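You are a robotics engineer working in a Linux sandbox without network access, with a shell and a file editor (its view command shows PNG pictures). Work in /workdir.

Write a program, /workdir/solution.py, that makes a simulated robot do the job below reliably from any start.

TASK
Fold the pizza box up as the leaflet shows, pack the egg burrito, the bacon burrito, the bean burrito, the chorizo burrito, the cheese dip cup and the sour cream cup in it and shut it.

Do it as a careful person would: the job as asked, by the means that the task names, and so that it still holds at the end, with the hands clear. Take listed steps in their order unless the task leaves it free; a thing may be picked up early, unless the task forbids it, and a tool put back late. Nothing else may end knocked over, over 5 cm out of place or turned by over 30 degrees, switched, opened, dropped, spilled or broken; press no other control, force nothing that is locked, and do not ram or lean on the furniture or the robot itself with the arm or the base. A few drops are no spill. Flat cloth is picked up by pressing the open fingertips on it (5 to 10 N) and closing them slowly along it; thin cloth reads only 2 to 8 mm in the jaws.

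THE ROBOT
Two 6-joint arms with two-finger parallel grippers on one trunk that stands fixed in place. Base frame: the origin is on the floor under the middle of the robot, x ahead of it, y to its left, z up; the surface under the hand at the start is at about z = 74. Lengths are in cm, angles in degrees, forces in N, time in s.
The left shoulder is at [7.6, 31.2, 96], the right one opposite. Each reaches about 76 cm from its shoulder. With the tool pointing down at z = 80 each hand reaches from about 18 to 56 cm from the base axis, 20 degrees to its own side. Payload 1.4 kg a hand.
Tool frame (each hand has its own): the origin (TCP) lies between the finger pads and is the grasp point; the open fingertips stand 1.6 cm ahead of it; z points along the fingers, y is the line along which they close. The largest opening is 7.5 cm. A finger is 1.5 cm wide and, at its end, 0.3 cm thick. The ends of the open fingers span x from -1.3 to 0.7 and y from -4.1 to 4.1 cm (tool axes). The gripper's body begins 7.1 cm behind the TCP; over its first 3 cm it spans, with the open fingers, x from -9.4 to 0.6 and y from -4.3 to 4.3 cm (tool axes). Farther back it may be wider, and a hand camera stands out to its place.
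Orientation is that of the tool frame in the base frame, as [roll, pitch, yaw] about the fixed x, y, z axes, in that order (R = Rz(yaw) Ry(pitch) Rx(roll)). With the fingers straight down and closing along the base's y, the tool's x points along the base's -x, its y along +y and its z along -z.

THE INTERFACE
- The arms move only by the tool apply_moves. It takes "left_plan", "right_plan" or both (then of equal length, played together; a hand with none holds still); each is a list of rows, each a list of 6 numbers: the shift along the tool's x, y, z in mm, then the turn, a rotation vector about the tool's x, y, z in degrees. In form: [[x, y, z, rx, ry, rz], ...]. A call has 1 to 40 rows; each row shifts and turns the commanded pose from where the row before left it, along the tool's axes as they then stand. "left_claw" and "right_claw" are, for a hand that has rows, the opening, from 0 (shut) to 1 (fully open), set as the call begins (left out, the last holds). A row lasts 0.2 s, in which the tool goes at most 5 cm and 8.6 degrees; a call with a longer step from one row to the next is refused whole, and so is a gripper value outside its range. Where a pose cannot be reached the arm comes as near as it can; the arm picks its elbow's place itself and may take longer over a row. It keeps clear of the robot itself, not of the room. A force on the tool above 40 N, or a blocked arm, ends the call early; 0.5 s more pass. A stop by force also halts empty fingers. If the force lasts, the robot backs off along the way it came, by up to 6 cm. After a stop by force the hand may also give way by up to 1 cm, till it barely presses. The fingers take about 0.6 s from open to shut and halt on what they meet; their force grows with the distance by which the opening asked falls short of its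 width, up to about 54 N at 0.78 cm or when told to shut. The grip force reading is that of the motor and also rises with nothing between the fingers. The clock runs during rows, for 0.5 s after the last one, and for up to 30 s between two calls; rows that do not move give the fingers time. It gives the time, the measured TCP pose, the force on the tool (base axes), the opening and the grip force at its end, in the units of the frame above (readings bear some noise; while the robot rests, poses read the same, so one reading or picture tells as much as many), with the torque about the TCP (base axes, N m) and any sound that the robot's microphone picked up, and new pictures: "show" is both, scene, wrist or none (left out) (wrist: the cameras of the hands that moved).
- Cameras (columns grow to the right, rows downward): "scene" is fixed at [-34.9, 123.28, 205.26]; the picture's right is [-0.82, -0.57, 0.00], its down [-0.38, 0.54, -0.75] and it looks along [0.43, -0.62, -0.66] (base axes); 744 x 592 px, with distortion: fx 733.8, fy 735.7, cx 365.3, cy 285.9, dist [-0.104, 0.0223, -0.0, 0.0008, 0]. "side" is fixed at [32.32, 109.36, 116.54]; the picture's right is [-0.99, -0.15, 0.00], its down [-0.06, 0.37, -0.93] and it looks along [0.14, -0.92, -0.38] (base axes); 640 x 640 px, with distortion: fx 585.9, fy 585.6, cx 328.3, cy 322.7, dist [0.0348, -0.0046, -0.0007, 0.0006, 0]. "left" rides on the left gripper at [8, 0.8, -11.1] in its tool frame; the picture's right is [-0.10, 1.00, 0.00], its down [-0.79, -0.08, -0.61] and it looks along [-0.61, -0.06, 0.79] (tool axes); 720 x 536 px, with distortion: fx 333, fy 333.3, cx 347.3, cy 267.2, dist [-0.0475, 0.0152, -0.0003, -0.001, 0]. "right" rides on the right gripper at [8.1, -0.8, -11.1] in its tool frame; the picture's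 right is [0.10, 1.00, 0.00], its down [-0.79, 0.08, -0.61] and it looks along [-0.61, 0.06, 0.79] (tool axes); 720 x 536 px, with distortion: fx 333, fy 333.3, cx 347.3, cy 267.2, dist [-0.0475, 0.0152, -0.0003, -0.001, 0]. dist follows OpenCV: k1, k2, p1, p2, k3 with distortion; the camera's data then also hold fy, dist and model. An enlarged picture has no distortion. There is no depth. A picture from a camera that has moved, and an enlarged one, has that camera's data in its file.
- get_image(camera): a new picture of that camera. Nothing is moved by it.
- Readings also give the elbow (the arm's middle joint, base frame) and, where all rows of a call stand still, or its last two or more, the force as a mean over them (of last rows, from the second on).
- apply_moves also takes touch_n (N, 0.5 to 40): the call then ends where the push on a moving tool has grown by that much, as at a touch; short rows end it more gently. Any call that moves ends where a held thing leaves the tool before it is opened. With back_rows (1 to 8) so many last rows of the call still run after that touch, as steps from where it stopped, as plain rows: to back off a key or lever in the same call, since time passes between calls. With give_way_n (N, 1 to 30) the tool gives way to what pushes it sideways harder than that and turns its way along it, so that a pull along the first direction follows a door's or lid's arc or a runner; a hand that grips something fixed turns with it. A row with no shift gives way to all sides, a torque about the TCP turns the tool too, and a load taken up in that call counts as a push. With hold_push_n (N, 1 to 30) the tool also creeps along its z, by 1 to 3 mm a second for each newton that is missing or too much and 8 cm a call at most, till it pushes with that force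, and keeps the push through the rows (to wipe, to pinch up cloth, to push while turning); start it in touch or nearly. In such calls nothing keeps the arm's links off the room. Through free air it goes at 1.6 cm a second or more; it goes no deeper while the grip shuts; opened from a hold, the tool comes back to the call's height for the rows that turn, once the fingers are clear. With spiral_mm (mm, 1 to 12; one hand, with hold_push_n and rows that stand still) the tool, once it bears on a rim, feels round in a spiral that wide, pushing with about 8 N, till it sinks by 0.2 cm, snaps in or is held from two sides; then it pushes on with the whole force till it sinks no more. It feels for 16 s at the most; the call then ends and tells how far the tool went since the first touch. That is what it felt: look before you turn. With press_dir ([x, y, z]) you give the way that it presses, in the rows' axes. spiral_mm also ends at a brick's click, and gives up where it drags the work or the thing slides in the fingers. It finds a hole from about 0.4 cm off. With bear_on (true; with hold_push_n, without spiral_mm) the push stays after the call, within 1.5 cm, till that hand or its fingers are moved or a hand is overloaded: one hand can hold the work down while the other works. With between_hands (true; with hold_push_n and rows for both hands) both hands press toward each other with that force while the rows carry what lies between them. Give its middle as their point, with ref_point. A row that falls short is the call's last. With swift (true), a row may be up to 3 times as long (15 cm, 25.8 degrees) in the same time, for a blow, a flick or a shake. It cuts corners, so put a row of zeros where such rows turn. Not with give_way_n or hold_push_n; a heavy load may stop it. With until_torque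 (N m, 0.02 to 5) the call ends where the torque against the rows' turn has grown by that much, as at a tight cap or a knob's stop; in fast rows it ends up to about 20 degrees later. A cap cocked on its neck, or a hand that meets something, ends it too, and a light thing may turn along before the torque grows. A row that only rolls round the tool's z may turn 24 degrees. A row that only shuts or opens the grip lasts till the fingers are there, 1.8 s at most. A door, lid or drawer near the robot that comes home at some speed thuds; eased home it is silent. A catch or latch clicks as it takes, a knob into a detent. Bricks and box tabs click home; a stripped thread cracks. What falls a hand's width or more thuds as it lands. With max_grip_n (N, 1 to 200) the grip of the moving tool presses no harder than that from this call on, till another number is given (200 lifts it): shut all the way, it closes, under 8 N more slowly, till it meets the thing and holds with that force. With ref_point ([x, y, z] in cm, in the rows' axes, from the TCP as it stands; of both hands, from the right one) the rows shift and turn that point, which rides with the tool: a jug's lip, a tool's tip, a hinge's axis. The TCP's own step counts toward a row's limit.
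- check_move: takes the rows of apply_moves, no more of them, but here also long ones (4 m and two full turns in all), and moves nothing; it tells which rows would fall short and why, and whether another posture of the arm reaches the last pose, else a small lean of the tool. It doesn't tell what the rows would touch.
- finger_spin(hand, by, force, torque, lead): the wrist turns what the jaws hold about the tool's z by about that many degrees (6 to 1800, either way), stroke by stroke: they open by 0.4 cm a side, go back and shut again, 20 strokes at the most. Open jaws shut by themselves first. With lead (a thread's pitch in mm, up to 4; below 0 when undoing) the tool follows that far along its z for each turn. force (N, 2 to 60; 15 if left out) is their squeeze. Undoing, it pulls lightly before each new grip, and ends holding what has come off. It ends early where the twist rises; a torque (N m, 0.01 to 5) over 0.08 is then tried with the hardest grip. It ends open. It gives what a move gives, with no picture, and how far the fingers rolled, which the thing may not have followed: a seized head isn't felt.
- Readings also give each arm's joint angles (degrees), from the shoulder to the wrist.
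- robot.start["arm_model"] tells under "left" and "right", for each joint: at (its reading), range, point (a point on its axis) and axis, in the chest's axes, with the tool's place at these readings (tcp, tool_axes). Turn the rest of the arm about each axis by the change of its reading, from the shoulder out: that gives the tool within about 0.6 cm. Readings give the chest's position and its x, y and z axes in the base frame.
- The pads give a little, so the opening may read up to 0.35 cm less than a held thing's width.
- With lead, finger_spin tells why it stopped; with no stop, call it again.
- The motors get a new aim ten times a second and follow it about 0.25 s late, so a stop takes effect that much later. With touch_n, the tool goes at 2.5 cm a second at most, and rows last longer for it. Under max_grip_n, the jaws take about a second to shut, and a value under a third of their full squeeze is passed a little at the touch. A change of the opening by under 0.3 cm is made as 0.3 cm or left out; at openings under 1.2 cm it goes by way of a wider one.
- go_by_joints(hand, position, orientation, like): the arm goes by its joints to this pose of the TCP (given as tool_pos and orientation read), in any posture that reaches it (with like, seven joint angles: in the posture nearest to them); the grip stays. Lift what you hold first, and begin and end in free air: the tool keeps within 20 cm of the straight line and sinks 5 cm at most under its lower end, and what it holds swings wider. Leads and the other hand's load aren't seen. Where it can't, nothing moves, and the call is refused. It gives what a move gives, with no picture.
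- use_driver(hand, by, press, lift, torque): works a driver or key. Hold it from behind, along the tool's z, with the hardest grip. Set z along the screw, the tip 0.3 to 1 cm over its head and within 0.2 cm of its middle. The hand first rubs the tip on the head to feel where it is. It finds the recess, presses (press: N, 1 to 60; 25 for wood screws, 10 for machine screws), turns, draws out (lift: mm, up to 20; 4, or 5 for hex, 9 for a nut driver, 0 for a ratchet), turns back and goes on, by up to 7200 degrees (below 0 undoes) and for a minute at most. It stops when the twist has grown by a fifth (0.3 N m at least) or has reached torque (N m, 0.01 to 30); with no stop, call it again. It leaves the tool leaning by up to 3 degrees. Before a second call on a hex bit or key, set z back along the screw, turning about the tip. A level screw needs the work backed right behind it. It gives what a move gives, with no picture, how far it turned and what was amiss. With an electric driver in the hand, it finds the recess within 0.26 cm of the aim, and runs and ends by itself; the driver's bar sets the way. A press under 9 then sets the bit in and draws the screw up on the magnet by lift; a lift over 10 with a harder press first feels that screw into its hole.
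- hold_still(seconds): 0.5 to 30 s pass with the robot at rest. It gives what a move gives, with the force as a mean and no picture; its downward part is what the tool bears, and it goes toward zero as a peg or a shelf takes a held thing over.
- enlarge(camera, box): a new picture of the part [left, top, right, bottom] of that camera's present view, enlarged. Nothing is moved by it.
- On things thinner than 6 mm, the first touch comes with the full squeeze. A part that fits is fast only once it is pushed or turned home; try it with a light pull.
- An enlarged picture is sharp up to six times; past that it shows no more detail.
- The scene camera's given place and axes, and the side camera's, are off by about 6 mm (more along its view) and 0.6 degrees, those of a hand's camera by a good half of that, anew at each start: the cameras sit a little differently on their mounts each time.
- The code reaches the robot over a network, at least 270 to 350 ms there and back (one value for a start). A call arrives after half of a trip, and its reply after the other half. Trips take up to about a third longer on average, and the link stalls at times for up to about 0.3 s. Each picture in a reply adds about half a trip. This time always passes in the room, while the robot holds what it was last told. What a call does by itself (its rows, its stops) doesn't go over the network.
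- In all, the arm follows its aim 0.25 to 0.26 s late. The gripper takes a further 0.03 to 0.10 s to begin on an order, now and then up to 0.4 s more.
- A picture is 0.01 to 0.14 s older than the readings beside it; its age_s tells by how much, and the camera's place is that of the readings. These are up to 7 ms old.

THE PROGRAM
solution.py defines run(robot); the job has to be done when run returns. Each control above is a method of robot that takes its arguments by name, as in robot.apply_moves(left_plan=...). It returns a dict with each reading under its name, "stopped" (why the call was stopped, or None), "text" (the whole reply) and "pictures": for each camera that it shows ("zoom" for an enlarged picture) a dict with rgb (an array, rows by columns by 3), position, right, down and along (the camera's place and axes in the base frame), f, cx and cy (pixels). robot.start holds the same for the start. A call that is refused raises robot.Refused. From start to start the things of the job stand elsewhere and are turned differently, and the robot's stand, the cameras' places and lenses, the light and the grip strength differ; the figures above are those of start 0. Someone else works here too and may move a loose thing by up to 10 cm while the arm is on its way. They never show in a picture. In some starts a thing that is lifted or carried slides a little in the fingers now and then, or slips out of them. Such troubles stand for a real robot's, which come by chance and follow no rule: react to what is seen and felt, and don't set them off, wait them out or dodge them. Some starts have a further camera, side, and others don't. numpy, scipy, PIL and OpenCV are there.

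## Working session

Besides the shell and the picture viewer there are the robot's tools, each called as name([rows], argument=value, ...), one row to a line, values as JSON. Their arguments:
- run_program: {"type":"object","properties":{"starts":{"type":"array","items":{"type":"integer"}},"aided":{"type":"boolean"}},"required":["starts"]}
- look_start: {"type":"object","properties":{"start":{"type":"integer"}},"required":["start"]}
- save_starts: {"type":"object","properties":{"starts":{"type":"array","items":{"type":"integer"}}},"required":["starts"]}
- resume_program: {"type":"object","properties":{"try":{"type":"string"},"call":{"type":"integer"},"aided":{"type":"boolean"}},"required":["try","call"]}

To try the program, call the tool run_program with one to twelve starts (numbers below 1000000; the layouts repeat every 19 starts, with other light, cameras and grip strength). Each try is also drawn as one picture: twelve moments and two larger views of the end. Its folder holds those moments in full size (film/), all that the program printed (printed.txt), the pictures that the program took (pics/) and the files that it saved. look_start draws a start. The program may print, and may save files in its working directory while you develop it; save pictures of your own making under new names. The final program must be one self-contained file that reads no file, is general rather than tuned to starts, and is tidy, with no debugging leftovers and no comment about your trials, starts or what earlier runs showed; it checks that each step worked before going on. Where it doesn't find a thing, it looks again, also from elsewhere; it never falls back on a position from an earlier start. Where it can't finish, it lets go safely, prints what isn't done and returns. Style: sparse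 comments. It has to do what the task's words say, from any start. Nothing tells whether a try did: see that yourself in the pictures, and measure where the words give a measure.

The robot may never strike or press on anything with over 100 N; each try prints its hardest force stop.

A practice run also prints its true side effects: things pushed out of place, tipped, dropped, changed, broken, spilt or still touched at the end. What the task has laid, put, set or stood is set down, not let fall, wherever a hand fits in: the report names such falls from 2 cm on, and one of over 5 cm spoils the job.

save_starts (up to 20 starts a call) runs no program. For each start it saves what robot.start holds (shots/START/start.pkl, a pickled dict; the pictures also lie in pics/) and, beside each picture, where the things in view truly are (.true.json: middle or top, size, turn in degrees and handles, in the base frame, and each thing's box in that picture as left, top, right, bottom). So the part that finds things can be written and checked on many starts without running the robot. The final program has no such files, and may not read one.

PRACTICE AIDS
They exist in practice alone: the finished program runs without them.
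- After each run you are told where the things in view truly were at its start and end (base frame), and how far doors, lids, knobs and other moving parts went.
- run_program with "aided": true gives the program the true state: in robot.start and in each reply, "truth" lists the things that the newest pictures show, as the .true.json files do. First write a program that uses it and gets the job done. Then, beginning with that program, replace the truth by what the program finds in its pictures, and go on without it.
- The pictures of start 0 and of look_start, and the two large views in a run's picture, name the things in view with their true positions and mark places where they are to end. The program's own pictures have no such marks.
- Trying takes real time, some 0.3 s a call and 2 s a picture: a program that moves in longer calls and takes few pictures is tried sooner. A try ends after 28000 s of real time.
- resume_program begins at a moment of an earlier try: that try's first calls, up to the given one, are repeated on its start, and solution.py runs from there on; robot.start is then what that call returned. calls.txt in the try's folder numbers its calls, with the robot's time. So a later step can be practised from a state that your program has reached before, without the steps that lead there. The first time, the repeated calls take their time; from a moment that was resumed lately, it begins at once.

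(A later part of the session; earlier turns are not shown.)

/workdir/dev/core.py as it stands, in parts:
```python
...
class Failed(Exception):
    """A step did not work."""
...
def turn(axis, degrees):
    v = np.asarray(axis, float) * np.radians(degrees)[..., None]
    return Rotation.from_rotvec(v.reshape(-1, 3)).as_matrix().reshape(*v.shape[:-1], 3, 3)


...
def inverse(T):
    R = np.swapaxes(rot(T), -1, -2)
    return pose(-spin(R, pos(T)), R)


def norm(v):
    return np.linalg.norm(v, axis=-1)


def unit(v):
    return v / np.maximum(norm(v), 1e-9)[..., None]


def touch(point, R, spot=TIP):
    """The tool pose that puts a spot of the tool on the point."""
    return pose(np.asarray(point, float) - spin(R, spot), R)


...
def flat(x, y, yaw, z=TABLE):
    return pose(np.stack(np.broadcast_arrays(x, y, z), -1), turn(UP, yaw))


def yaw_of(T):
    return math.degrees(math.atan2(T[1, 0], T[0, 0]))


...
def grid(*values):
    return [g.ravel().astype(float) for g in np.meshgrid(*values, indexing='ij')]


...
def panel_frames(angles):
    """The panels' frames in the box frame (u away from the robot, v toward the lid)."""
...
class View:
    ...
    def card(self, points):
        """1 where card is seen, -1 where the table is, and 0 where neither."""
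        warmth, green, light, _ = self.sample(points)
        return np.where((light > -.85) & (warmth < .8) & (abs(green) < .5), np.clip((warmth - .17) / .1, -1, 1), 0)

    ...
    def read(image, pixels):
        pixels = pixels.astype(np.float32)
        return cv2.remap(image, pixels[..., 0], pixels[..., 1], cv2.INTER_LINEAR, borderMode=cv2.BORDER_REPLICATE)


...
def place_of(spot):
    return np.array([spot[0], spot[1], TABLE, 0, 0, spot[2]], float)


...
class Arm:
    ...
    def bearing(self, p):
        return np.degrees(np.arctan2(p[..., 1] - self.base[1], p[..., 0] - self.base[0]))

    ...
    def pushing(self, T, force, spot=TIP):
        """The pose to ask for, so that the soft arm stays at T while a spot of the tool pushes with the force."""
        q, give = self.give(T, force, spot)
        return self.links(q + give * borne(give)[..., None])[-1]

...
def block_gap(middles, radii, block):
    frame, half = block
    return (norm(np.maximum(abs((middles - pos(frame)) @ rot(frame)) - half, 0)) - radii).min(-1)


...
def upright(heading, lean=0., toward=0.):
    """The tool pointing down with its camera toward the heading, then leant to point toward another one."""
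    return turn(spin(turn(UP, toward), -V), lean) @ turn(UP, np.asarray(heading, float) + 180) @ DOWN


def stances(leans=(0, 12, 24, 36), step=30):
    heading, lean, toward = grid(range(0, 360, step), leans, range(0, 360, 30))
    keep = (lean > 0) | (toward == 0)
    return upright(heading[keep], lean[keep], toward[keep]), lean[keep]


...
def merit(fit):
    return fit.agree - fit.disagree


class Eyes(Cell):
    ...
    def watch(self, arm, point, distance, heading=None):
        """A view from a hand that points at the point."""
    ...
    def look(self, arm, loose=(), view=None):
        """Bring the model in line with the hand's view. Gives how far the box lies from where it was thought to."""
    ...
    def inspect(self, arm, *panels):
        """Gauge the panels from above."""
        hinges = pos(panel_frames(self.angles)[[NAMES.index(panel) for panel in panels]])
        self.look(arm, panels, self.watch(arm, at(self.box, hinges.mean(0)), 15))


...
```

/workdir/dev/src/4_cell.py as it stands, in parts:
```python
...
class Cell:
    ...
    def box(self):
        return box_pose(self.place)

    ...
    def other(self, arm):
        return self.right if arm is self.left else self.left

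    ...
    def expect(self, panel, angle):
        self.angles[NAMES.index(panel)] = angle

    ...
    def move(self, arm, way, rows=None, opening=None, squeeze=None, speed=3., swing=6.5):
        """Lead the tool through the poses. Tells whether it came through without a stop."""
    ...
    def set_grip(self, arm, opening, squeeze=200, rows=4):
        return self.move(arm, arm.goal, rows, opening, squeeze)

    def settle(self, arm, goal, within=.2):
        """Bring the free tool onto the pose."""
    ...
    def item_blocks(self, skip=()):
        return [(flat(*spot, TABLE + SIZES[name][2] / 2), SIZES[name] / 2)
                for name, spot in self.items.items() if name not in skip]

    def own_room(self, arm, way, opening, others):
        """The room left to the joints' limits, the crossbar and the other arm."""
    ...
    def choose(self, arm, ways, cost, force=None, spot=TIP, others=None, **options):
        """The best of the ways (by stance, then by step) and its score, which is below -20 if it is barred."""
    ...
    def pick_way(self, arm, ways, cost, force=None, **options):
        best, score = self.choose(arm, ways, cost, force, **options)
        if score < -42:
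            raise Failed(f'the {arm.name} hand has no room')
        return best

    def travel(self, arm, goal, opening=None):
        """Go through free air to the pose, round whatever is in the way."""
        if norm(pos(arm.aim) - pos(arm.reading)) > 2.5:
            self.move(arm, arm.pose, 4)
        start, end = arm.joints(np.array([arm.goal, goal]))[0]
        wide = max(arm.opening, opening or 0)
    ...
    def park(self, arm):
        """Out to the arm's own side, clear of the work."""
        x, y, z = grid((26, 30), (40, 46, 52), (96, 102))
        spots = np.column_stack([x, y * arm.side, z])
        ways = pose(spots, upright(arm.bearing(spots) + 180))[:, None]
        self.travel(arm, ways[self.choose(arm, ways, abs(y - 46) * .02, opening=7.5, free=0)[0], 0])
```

View /tmp/a.png

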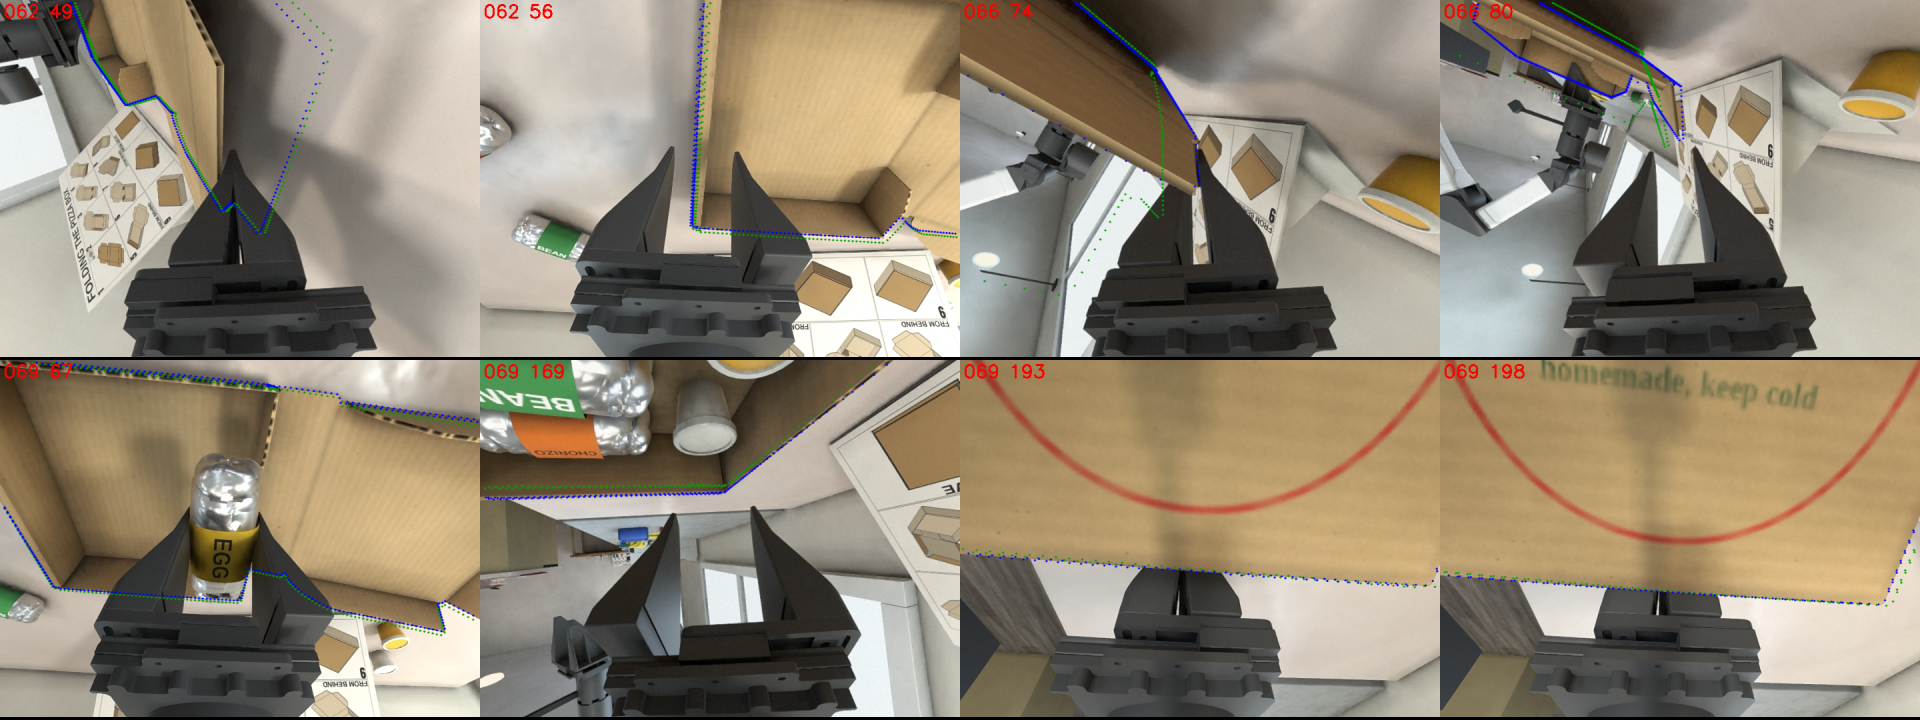

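```bash
cd /workdir; mkdir -p dev/old; mv dev/src/6_fold.py dev/src/7_pack.py dev/old/
cat > dev/src/6_hands.py <<'E'
# ---------------------------------------------------------------- handling card

# Points along the edges of the two shut fingers.
SHUT_FINGERS = np.array([(x, side * (.3 + .3 * back), 1.6 - back) for back in np.arange(0, 6, .5)
                         for x in (.55, -1. - .25 * back - .07 * back ** 2) for side in (-1, 1)])
SIDES, WINGS = ('near side', 'far side'), ('near wing', 'far wing')
FRONT_EARS, BACK_EARS = ('near front ear', 'far front ear'), ('near back ear', 'far back ear')
FRONT = ('front', 'top', 'inner')
# For each kind of panel: where the fingers push on it, how far it is overfolded and with how many newtons at most.
SWEEPS = {'side': ((0, 3.8), 164, 14), 'ear': ((3.4, 4.), 162, 5), 'wing': ((13.5, 3.1), 165, 16)}


def at_rest(angle):
    """Where a crease springs back to from this angle."""
    return .62 * angle - 10


class Hands(Eyes):
    """Ways of holding, shifting and creasing the card."""

    def frames_of(self, panel, angles):
        states = np.tile(self.angles, (len(angles), 1))
        states[:, NAMES.index(panel)] = angles
        return self.box @ panel_frames(states)[:, NAMES.index(panel)]

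    def press(self, arm, spots, newtons, avoid):
        """Hold the card down at one of the spots, clear of the other hand's poses."""
        R, lean = stances()
        spots = at(self.box, np.array(spots, float))
        ways = touch(spots[:, None, None] + np.outer([7, 0], UP), R[:, None]).reshape(-1, 2, 4, 4)
        way = ways[self.pick_way(arm, ways, np.tile(lean * .02, len(spots)), np.outer([0, -newtons], UP), others=avoid, free=2)]
        self.travel(arm, way[0], 0)
        self.move(arm, [pose(UP * 1.2) @ way[1], pose(UP * -.5) @ way[1], arm.pushing(way[1], -UP * newtons)], (1, 4, 5))

    def lift_off(self, arm, opening=None, height=6.):
        """Stop pushing, let go and back away upward."""
        here = arm.pose
        self.move(arm, here, 3)
        if opening is not None:
            self.set_grip(arm, opening)
        outward = turn(UP, arm.bearing(pos(here))) @ V
        lean = np.arange(0, 31, 5.)
        ways = pose(pos(here) + UP * height * np.array([[.5], [1]]), turn(-outward, np.outer(lean, [.5, 1])) @ rot(here))
        room = self.own_room(arm, ways, arm.opening, None)[0].min(1)
        self.move(arm, ways[(np.minimum(room, .5) - lean * .01).argmax()])

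    def wall_way(self, arm, walls, alongs, moves=(), others=None):
        """The way of a hand that pinches one of the standing walls from above and can follow the moves."""
        spots = [(self.frames_of(wall, [self.angle(wall)])[0], along) for wall in walls for along in alongs]
        which, sign, lean = grid(range(len(spots)), (90, -90), range(-42, 43, 7))
        point = np.array([at(frame, np.array([along, 3.5, 0])) for frame, along in spots])[which.astype(int)]
        heading = np.array([yaw_of(frame) for frame, _ in spots])[which.astype(int)]
        grips = pose(point, upright(heading + 90 + sign) @ turn(V, lean))
        ways = np.array([pose(UP * 6), np.eye(4), *moves]) @ grips[:, None]
        best, score = self.choose(arm, ways, abs(lean) * .02 + which % len(alongs) * .1, -UP * 8,
                                  others=others, opening=4., skip=[*walls, *FRONT[1:]])
        return score, ways[best]

    def grip_wall(self, arm, plan):
        way = self.viable(arm, plan)
        self.travel(arm, way[0], 4.)
        grip = self.aim(arm, way)[1]
        self.move(arm, grip, 4)
        self.move(arm, grip, 6, 0, 40)
        if arm.opening < .08:
            raise Failed('the fingers missed the wall')
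        return grip

    def box_room(self, spots):
        """How far the card keeps from the leaflet and the loose things at these spots."""
        points = at(flat(*np.transpose(spots))[:, None], at(panel_frames(self.angles)[EDGE_PANEL], EDGE_POINT)[::3])
        return min(block_gap(points, 0, block).min() for block in [self.leaflet, *self.item_blocks()])

    def best_spot(self, spots, merit):
        """The spot for the box where merit() is highest; earlier spots are preferred."""
        place, here, scores = self.place, self.spot, []
        least = min(.5, self.box_room([here]) - .3)
        for i, spot in enumerate(spots):
            self.place = place_of(spot)
            room = self.box_room([spot])
            clear = room > least and self.box_room(np.linspace(here, spot, 5)) > least
            scores.append(merit() + min(room, 3) * .5 - i * .02 if clear else room - 999)
        self.place = place
        return spots[int(np.argmax(scores))]

    def carry(self, arm, spot, newtons=0):
        """Move the box, held by a wall, to the spot and bear down on it."""
        grips = flat(*np.linspace(self.spot, spot, 4).T) @ inverse(self.box) @ arm.pose
        self.move(arm, [*(pose(UP * .3) @ grips), arm.pushing(grips[-1], -UP * newtons)], speed=1.5, swing=2.)
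        self.place = place_of(spot)

    def shift_box(self, spot):
        """Take the box by a standing wall and move it to the spot."""
        if norm((spot - self.spot) / [1, 1, 2]) < 1.2:
            return
        walls = [wall for wall in ('front', *SIDES) if self.angle(wall) > (80 if wall == 'front' else 55)]
        moves = flat(*np.linspace(self.spot, spot, 3)[1:].T) @ inverse(self.box)
        plans = {arm: self.wall_way(arm, walls, (0, 5, -5), moves, []) for arm in self.arms}
        arm = max(self.arms, key=lambda a: plans[a][0])
        self.park(self.other(arm))
        self.grip_wall(arm, plans[arm])
        self.carry(arm, spot)
        self.lift_off(arm, 4.)
        self.look(arm, view=self.watch(arm, pos(self.box), 18))

    def against(self, panel, angles, spot, R):
        """Poses (by stance, then by angle) in which the shut fingers lie against the panel's outer face."""
        frames = self.frames_of(panel, angles)
        local = np.swapaxes(rot(frames), -1, -2) @ R[:, None]
        points = (SHUT_FINGERS - TIP) @ np.swapaxes(local, -1, -2) + [*spot, 0]
        outline = OUTLINES[NAMES.index(panel)]
        side, offset = np.roll(outline, -1, 0) - outline, points[..., None, :2] - outline
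        over = (side[:, 0] * offset[..., 1] - side[:, 1] * offset[..., 0] > 0).all(-1)
        depth = np.where(over, points[..., 2], 0).max(-1) + CARD
        return frames @ touch(np.array([*spot, 0]) - UP * depth[..., None], local), frames[:, :3, 2]

    def sweep_way(self, arm, panel, others=None):
        """The way of a shut hand that comes down behind the panel and overfolds it, and the panel's normals."""
        kind = panel.split()[-1]
        (along, out), last, most = SWEEPS[kind]
        along *= np.sign(OUTLINES[NAMES.index(panel)][:, 0].sum())
        angles = np.linspace(max(self.angle(panel), 0 if kind == 'ear' else 55), last, 10)
        R, lean = stances((0, 10, 20, 30, 40), 15)
        facing = R[:, :, 0] @ self.frames_of(panel, [90])[0, :3, 2]
        if kind == 'ear':
            keep, cost = facing > .7, lean * .04 + 3 * (1 - facing)
        else:
            keep, cost = facing > -2, lean * .02 - facing + 4 * abs(R[:, :, 2] @ self.box[:3, 1] + .4) * (kind == 'wing')
        ways, normals = self.against(panel, angles, (along, out), R[keep])
        ways[:, :2, 2, 3] += np.maximum(TABLE + 1.5 - at(ways[:, :2], TIP)[..., 2], 0)
        entry = pose(unit(normals[0] * [1, 1, 0]) * -1.6 + np.outer([4.5, 0], UP))
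        ways = np.concatenate([entry @ ways[:, :1], ways], 1)
        forces = np.vstack([np.zeros((2, 3)), normals * np.linspace(.1, .55, 10)[:, None] * most])
        best, score = self.choose(arm, ways, cost[keep], forces, others=others, skip=[panel])
        return score, ways[best], normals

    def overfold(self, arm, panel):
        """Push the panel far past upright, harder wherever the hand lags, so that it springs back to upright."""
        kind = panel.split()[-1]
        *plan, normals = self.sweep_way(arm, panel)
        way = self.viable(arm, plan)
        self.travel(arm, way[0], 0)
        way = self.aim(arm, way)
        self.settle(arm, way[1])
        step, astray, newtons, most = 0, np.zeros(3), 1., SWEEPS[kind][2]
        for _ in range(24):
            self.move(arm, arm.pushing(pose(astray) @ way[step + 2], normals[step] * newtons), 2)
            miss = at(way[step + 2], TIP) - at(arm.pose, TIP)
            lag = miss @ normals[step]
            astray = np.clip(astray + .5 * (miss - lag * normals[step]), -1.5, 1.5)
            if lag < (.2 if step == 9 else .6) or newtons >= most:
                if step == 9:
                    break
                step += 1
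            newtons = np.clip(newtons + min(lag * 1.2, 1.5), 0, most)
        if kind == 'ear':
            self.move(arm, way[-2:5:-1])
        self.lift_off(arm, height=7.)
        self.expect(panel, 90)

    def pinch_way(self, arm, panel, spots, slants, first, top, others=None):
        """The way of a hand that takes the panel by its faces and turns it: in, round, back and out."""
        which, slant, sign, cant = grid(range(len(spots)), slants, (90, -90), (0, -12, 12))
        R = turn(UP, slant) @ turn(U, 90 + cant) @ turn(UP, sign + 90)
        grips = touch(np.array([(*spot, 0) for spot in spots])[which.astype(int)], R, TIP * .6)
        angles = np.linspace(first, top, 7)
        ways = self.frames_of(panel, [first, first, *angles[1:], at_rest(top), at_rest(top)]) @ grips[:, None]
        lying = self.frames_of(panel, [self.angle(panel)] * 2) @ grips[:, None]
        ways[:, :2] = touch(at(lying, TIP * .6), rot(ways[:, :2]), TIP * .6)
        ways[:, [0, -1]] = ways[:, [0, -1]] @ pose(UP * -5)
        best, score = self.choose(arm, ways, abs(slant - slants[0]) * .02 + abs(cant) * .05 + which * .1,
                                  others=others, opening=1., skip=[panel], free=6)
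        return score, ways[best]

    def pinch_fold(self, arm, panel, spots, slants, first, top):
        way = self.viable(arm, self.pinch_way(arm, panel, spots, slants, first, top))
        self.travel(arm, way[0], 4.5 + first / 25)
        self.move(arm, way[1], 4)
        self.move(arm, way[1], 6, 0, 40)
        if arm.opening < .08:
            self.set_grip(arm, 4.)
            self.move(arm, way[0], 3)
            raise Failed(f'the fingers missed the {panel}')
        self.move(arm, way[2:-2], 2)
        self.move(arm, [*way[-4:-6:-1], way[-2]])
        self.set_grip(arm, 2.5)
        self.move(arm, way[-1], 3)
        self.expect(panel, at_rest(top))


class Astride:
    """An open hand set across a crease. Points are in the crease's frame (along, outward, up) and place one fingertip."""

    def __init__(self, arm, crease, sign, lean, outer=False):
        self.arm, self.crease, self.sign = arm, crease, sign
        self.R = turn(UP, 90 - 90 * sign) @ DOWN @ turn(V, lean)
        self.corner, self.side = -.3 - .7 * np.sign(lean), sign if outer else -sign

    def finger(self, width, share=1.):
        return np.stack(np.broadcast_arrays(self.corner, self.side * width / 2 * share, 1.6), -1)

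    def pose(self, point, width, roll):
        return self.crease @ touch(point, turn(U, roll) @ self.R, self.finger(width))

    def loaded(self, point, width, roll, down, inward=0., share=1.):
        force = rot(self.crease) @ (0, -inward, -down)
        return self.arm.pushing(self.pose(point, width, roll), force, self.finger(width, share))

    def point(self, like=None):
        """Where the fingertip is, at the height of an earlier point if one is given."""
        point = at(inverse(self.crease) @ self.arm.pose, self.finger(self.arm.opening))
        return point if like is None else np.array([*point[:2], like[2]])
E
cat > dev/src/7_tray.py <<'E'
# ---------------------------------------------------------------- folding the tray

WALL = 5.55
FLAT_SPOT, TRAY_SPOT = np.array([38, 0, 0.]), np.array([39, -11, 0.])


def near_spots(spot, *changes):
    return spot + np.column_stack(grid(*changes))


class Tray(Hands):
    """The leaflet's steps up to the locked front wall."""

    def wedge_plan(self, arm, wall):
        along, sign, lean = grid((0, -3.5, 3.5, -7, 7), (1, -1), range(-30, 31, 5))
        crease = self.frames_of(wall, [0])[0]
        hands = Astride(arm, crease @ pose(np.outer(along, U)), sign, lean)
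        steps = ((4, 6.4, -12, 0), (0, 5.85, -3, 25), (0, 5.5, 18, 24), (0, 5.2, 45, 9), (0, 0, 0, 8), (0, 0, 45, 5))
        ways = np.stack([hands.pose(UP * high, width, roll) for high, width, roll, _ in steps], 1)
        spots = np.stack([hands.finger(step[1]) for step in steps], 1)
        best, score = self.choose(arm, ways, abs(lean) * .05 + abs(along) * .1, np.outer([step[3] for step in steps], -UP), spots,
                                  others=[], opening=5., skip=[wall, 'base'])
        return score, Astride(arm, crease @ pose(U * along[best]), sign[best], lean[best])

    def catch_edge(self, hand):
        """Bring the outer fingertip against the wall's edge and press both down. Gives the roll at which they bear alike."""
        arm, width = hand.arm, WALL + .9
        point = np.array([0, .2, width * sin(12) - CARD])
        self.travel(arm, hand.pose(point + UP * 4, width, -12), width)
        hand.crease = self.aim(arm, hand.crease)
        self.move(arm, hand.pose(point + UP * 1.2, width, -12), 3)
        point[:2] += .7 * (point - hand.point())[:2]
        self.move(arm, [hand.pose(point - UP * .7, width, -12), hand.loaded(point - UP * .4, width, -12, 3, share=0)], (6, 2))
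        point, inward = hand.point(), 2.5
        for rows in (6, 3, 3, 3):
            self.move(arm, hand.loaded(point - V * 1.8, width, -12, 3, inward, 0), rows)
            moved = (point - hand.point())[1]
            if moved > 1.5:
                break
            inward += min(1.2, (2 - moved) * 1.2)
        roll, outer_bore = -6., False
        point = hand.point() - UP * width * sin(6)
        for rows in (8, *[1] * 11):
            self.move(arm, hand.loaded(point, width, roll, 25, 2, 0), rows)
            twist = hand.sign * arm.twist[0]
            if twist > -.1 and outer_bore:
                break
            outer_bore |= twist < -.3
            change = -2. if not outer_bore else 1.2 if twist < -.55 else .5
            roll += change
            point -= UP * sin(change) * width / 2
        return point, roll - max(0, twist - .1)

    def wedge(self, hand):
        """Raise a flat wall: pin its crease with one finger and lever its edge up with the other, then pinch and fold it."""
        arm = hand.arm
        point, level = self.catch_edge(hand)
        self.move(arm, hand.loaded(point, WALL + .7, level, 25, 2, 0), 4, 0, 7)
        point, width, roll = hand.point(point), arm.opening, 27
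        self.move(arm, [hand.loaded(point, width, level, 25, 3, .1), hand.loaded(point + V * .2, width - .2, level + 3, 25, 4),
                        hand.loaded(point + V * (width - WALL), WALL, level + roll, 24, 3)], (3, 5, 8), 0, 15)
        for width, squeeze in ((7.2, 17), *[(6.2, 24)] * 4):
            point = hand.point(point)
            self.move(arm, [hand.loaded(point, width, level + roll, 14, -1), hand.loaded(point, width, level - 2, 20)],
                      (2, roll // 7 + 1), width, 200)
            self.move(arm, hand.loaded(point, 5.4, level, 23), 3, 0, squeeze)
            if arm.opening < 1.5:
                break
            if arm.opening > 5.6:
                point = hand.point(point)
                self.move(arm, hand.loaded(point + V * .4, 5.3, level, 23, 1), 3, 5., 200)
            point, width, roll = hand.point(point), arm.opening + .25, 45
            self.move(arm, [hand.loaded(point, width, level + 18, 21), hand.loaded(point, width, level + roll, 14, -1)], (5, 7), 0, squeeze)
            if arm.grip < 4 or arm.opening < 3.9:
                break
        self.move(arm, hand.loaded(hand.point(point), 0, level + 45, 12), 4, 0, 40)
        point = hand.point(point)
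        self.move(arm, [hand.loaded(point, 0, level + 49, 5), hand.pose(point, 0, level)], (4, 8))
        self.lift_off(arm, 5.5)

    def side_wall(self):
        """Raise one of the side walls that still lie flat."""
        def plan():
            plans = [(*self.wedge_plan(arm, wall), wall) for wall in lying for arm in self.arms]
            return max(plans, key=lambda one: min(one[0], 0) + .2 * one[0] + (one[2] == SIDES[0]))

        lying = [wall for wall in SIDES if self.angle(wall) < 50]
        if len(lying) == 1 and plan()[0] < 0:
            self.shift_box(self.best_spot(near_spots(FLAT_SPOT, (0, -3, 3), (0, -4), (0, 10, -10)), lambda: plan()[0]))
        score, hand, wall = plan()
        self.viable(hand.arm, (score, None))
        self.park(self.other(hand.arm))
        self.wedge(hand)
        self.expect(wall, 40)
        self.inspect(hand.arm, wall)

    def square_up(self, panels):
        """Overfold side walls or ears while the other hand holds the card down."""
        plans = {arm: [self.sweep_way(arm, panel, []) for panel in panels] for arm in self.arms}
        arm = max(self.arms, key=lambda a: min(plan[0] for plan in plans[a]))
        holder = self.other(arm)
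        spots = [(u, v, .3) for u in (0, -5, 5) for v in ((24, 32) if holder is self.left else (-6,))]
        self.park(arm)
        self.press(holder, spots, 15, [T for plan in plans[arm] for T in plan[1][::3]])
        for panel in panels:
            self.overfold(arm, panel)
            self.inspect(arm, panel)
        self.lift_off(holder)

    def front_way(self, arm, steps, alongs, outer, others=None):
        """Hands across the front crease, and their ways through the steps: outward, up, opening, roll, force outward and up."""
        along, sign, lean = grid(alongs, (1, -1), range(-30, 31, 10))
        crease = self.frames_of('front', [0])[0]
        hands = Astride(arm, crease @ pose(np.outer(along, U)), sign, lean, outer)
        ways = np.stack([hands.pose((0, out, up), width, roll) for out, up, width, roll, *_ in steps], 1)
        spots = np.stack([hands.finger(step[2]) for step in steps], 1)
        forces = np.array([(0, *step[4:]) for step in steps]) @ rot(crease).T
        best, score = self.choose(arm, ways, abs(lean) * .04, forces, spots, others=others, opening=6., skip=FRONT, free=6)
        return score, arm.pushing(ways[best], forces, spots[best])

    def hold_side(self, holder, avoid, moves=()):
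        return self.grip_wall(holder, self.wall_way(holder, SIDES, None, moves, list(avoid)))

    def front_wall(self):
        """Tip the blank to get a finger under the front wall, and raise it."""
        arm, holder = self.right, self.left
        steps = [(15, 7, 7, 45, 0, 0), (13.4, 1.6, 7, 45, 0, 0), (9.8, 1.6, 7, 45, -1.5, 0)]
        steps += [(radius * cos(angle), radius * sin(angle), 7, 45, -along * cos(angle) - across * sin(angle), across * cos(angle) - along * sin(angle))
                  for angle, radius, along, across in ((20, 9.5, 1, 2.5), (30, 8.8, .7, 3), (40, 8, .5, 3.5), (55, 7.3, 0, 4),
                                                       (70, 6.9, 0, 4.5), (82, 6.7, 0, 4.5), (91, 6.7, 0, 4.5))]
        way = self.viable(arm, self.front_way(arm, steps + [(9, 6.2, 7, 45, 0, 0), (14, 9, 7, 45, 0, 0)], (0,), True, []))
        self.park(arm)
        grip = self.hold_side(holder, way[3::3], [pose(UP * 6)])
        self.travel(arm, way[0], 7.)
        way = self.aim(arm, way)
        self.move(arm, way[1], 4)
        self.move(holder, pose(UP * 6) @ grip, 6)
        self.move(arm, way[2], 6)
        self.move(holder, [grip, holder.pushing(grip, -UP * 12)], (6, 5))
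        self.move(arm, way[3:-2], 4)
        self.move(arm, way[-2:], (6, 2))
        self.expect('front', 46)
        self.inspect(arm, *FRONT)
        self.lift_off(holder, 4.)

    def over_steps(self):
        """Steps for the inner finger that stands the front wall up and rolls the inner wall over into the tray."""
        def step(front, fold, newtons):
            out, up = 5.8 * cos(front) + 4.6 * cos(front + fold), 5.8 * sin(front) + 4.6 * sin(front + fold)
            return (out - .3, up, np.interp(fold, (105, 150), (6.6, 4.5)), 15 - max(fold - 90, 0) * .15,
                    -newtons * sin(front + fold), newtons * cos(front + fold))

        front, fold = self.angle('front'), min(self.angle('top') + self.angle('inner'), 90)
        steps = [step(*x) for x in zip(np.linspace(front - 12, 88, 4), [fold] * 4, (0, 1, 2, 3))]
        steps += [step(90, angle, 4.7) for angle in np.linspace(fold + 15, 150, 9)]
        return [(steps[0][0] + 2, steps[0][1] + 5, *steps[0][2:]), *steps]

    def top_press(self, arm, alongs, newtons, others=None):
        R, lean = stances((0, 10, 20, 30, 40))
        across = abs(R[:, :, 0] @ self.box[:3, 1])
        spots = at(self.box, np.array([(u, -10.2, 5.9) for u in alongs]))
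        ways = touch(spots[:, None, None] + np.outer([3, 0], UP), R[:, None]).reshape(-1, 2, 4, 4)
        cost = (lean * .03 + 8 * (1 - across) + .3 * np.arange(len(alongs))[:, None]).ravel()
        best, score = self.choose(arm, ways, cost, np.outer([0, -newtons], UP), others=others, skip=[*FRONT, *FRONT_EARS])
        return score, ways[best]

    def push_top(self, arm, way, newtons):
        self.travel(arm, way[0], 0)
        way = self.aim(arm, way)
        self.settle(arm, pose(UP * 1.5) @ way[1])
        goal = pose(UP * -1.5) @ arm.goal
        for force in (3, newtons * .4, newtons * .75, newtons):
            goal[:2, 3] += np.clip(pos(way[1]) - pos(arm.pose), -.5, .5)[:2] * .6 * (force > 3)
            self.move(arm, arm.pushing(goal, -UP * force), 5)

    def lock_front(self):
        """Roll the inner wall over the ears, pinch it on at one end and press its tabs into their slots."""
        arm, holder = self.right, self.left
        steps, plans = self.over_steps(), []
        for u in (-7, 7):
            score, way = self.front_way(arm, steps + [(-.6, 1.7, .9, 0, 0, 0)], (-u,), False, [])
            plans.append((score + self.top_press(holder, np.sign(u) * np.array([-5, -7]), 22, [way[-1]])[0], u, score, way))
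        _, u, *plan = max(plans, key=lambda one: one[0])
        way = self.viable(arm, plan)
        self.park(arm)
        grip = self.hold_side(holder, way[4::3])
        self.move(holder, holder.pushing(grip, -UP * 12), 5)
        self.travel(arm, way[0], 6.6)
        way = self.aim(arm, way)
        for part, opening in ((slice(1, -4), 6.6), (slice(-4, -2), 5.6), (slice(-2, -1), 4.5)):
            self.move(arm, way[part], 3, opening)
        self.move(arm, way[-1], 8, 0, 25)
        self.move(arm, way[-1], 5, .75, 200)
        for panel in FRONT:
            self.expect(panel, 90)
        self.lift_off(holder, 4.)
        self.push_top(holder, self.viable(holder, self.top_press(holder, np.sign(u) * np.array([-5, -7]), 22)), 22)
        self.set_grip(arm, 2.)
        self.lift_off(holder)
        self.lift_off(arm, 4.5)
        self.park(holder)
        self.push_top(arm, self.viable(arm, self.top_press(arm, (0, -3, 3), 30)), 30)
        self.lift_off(arm)
        self.inspect(arm, *FRONT)
E
python3 - <<'E'
p='/workdir/dev/src/4_cell.py'; s=open(p).read()
s=s.replace('''        best, score = self.choose(arm, ways, cost, force, **options)
        if score < -42:
            raise Failed(f'the {arm.name} hand has no room')
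        return best
''','''        best, score = self.choose(arm, ways, cost, force, **options)
        return self.viable(arm, (score, best))

    @staticmethod
    def viable(arm, plan):
        score, way = plan
        if score < -42:
            raise Failed(f'the {arm.name} hand has no room')
        return way
''')
s=s.replace('''        """Out to the arm's own side, clear of the work."""
''','''        """Out to the arm's own side, clear of the work."""
        if pos(arm.pose)[1] * arm.side > 38 and pos(arm.pose)[2] > 94:
            return
''')
open(p,'w').write(s)
p='/workdir/dev/src/6_hands.py'; s=open(p).read()
s=s.replace('''    def wall_way(self, arm, walls, alongs, moves=(), others=None):
        """The way of a hand that pinches one of the standing walls from above and can follow the moves."""
        spots = [(self.frames_of(wall, [self.angle(wall)])[0], along) for wall in walls for along in alongs]
''','''    def wall_way(self, arm, walls, alongs, moves=(), others=None):
        """The way of a hand that pinches one of the standing walls from above and can follow the moves."""
        spots = [(self.frames_of(wall, [self.angle(wall)])[0], along * (1 if wall == 'near side' else -1))
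                 for wall in walls for along in alongs]
''')
open(p,'w').write(s)
p='/workdir/dev/src/7_tray.py'; s=open(p).read()
s=s.replace("self.wall_way(holder, SIDES, None, moves","self.wall_way(holder, SIDES, (5, 8), moves")
open(p,'w').write(s)
E
```

```text
(no output)
```

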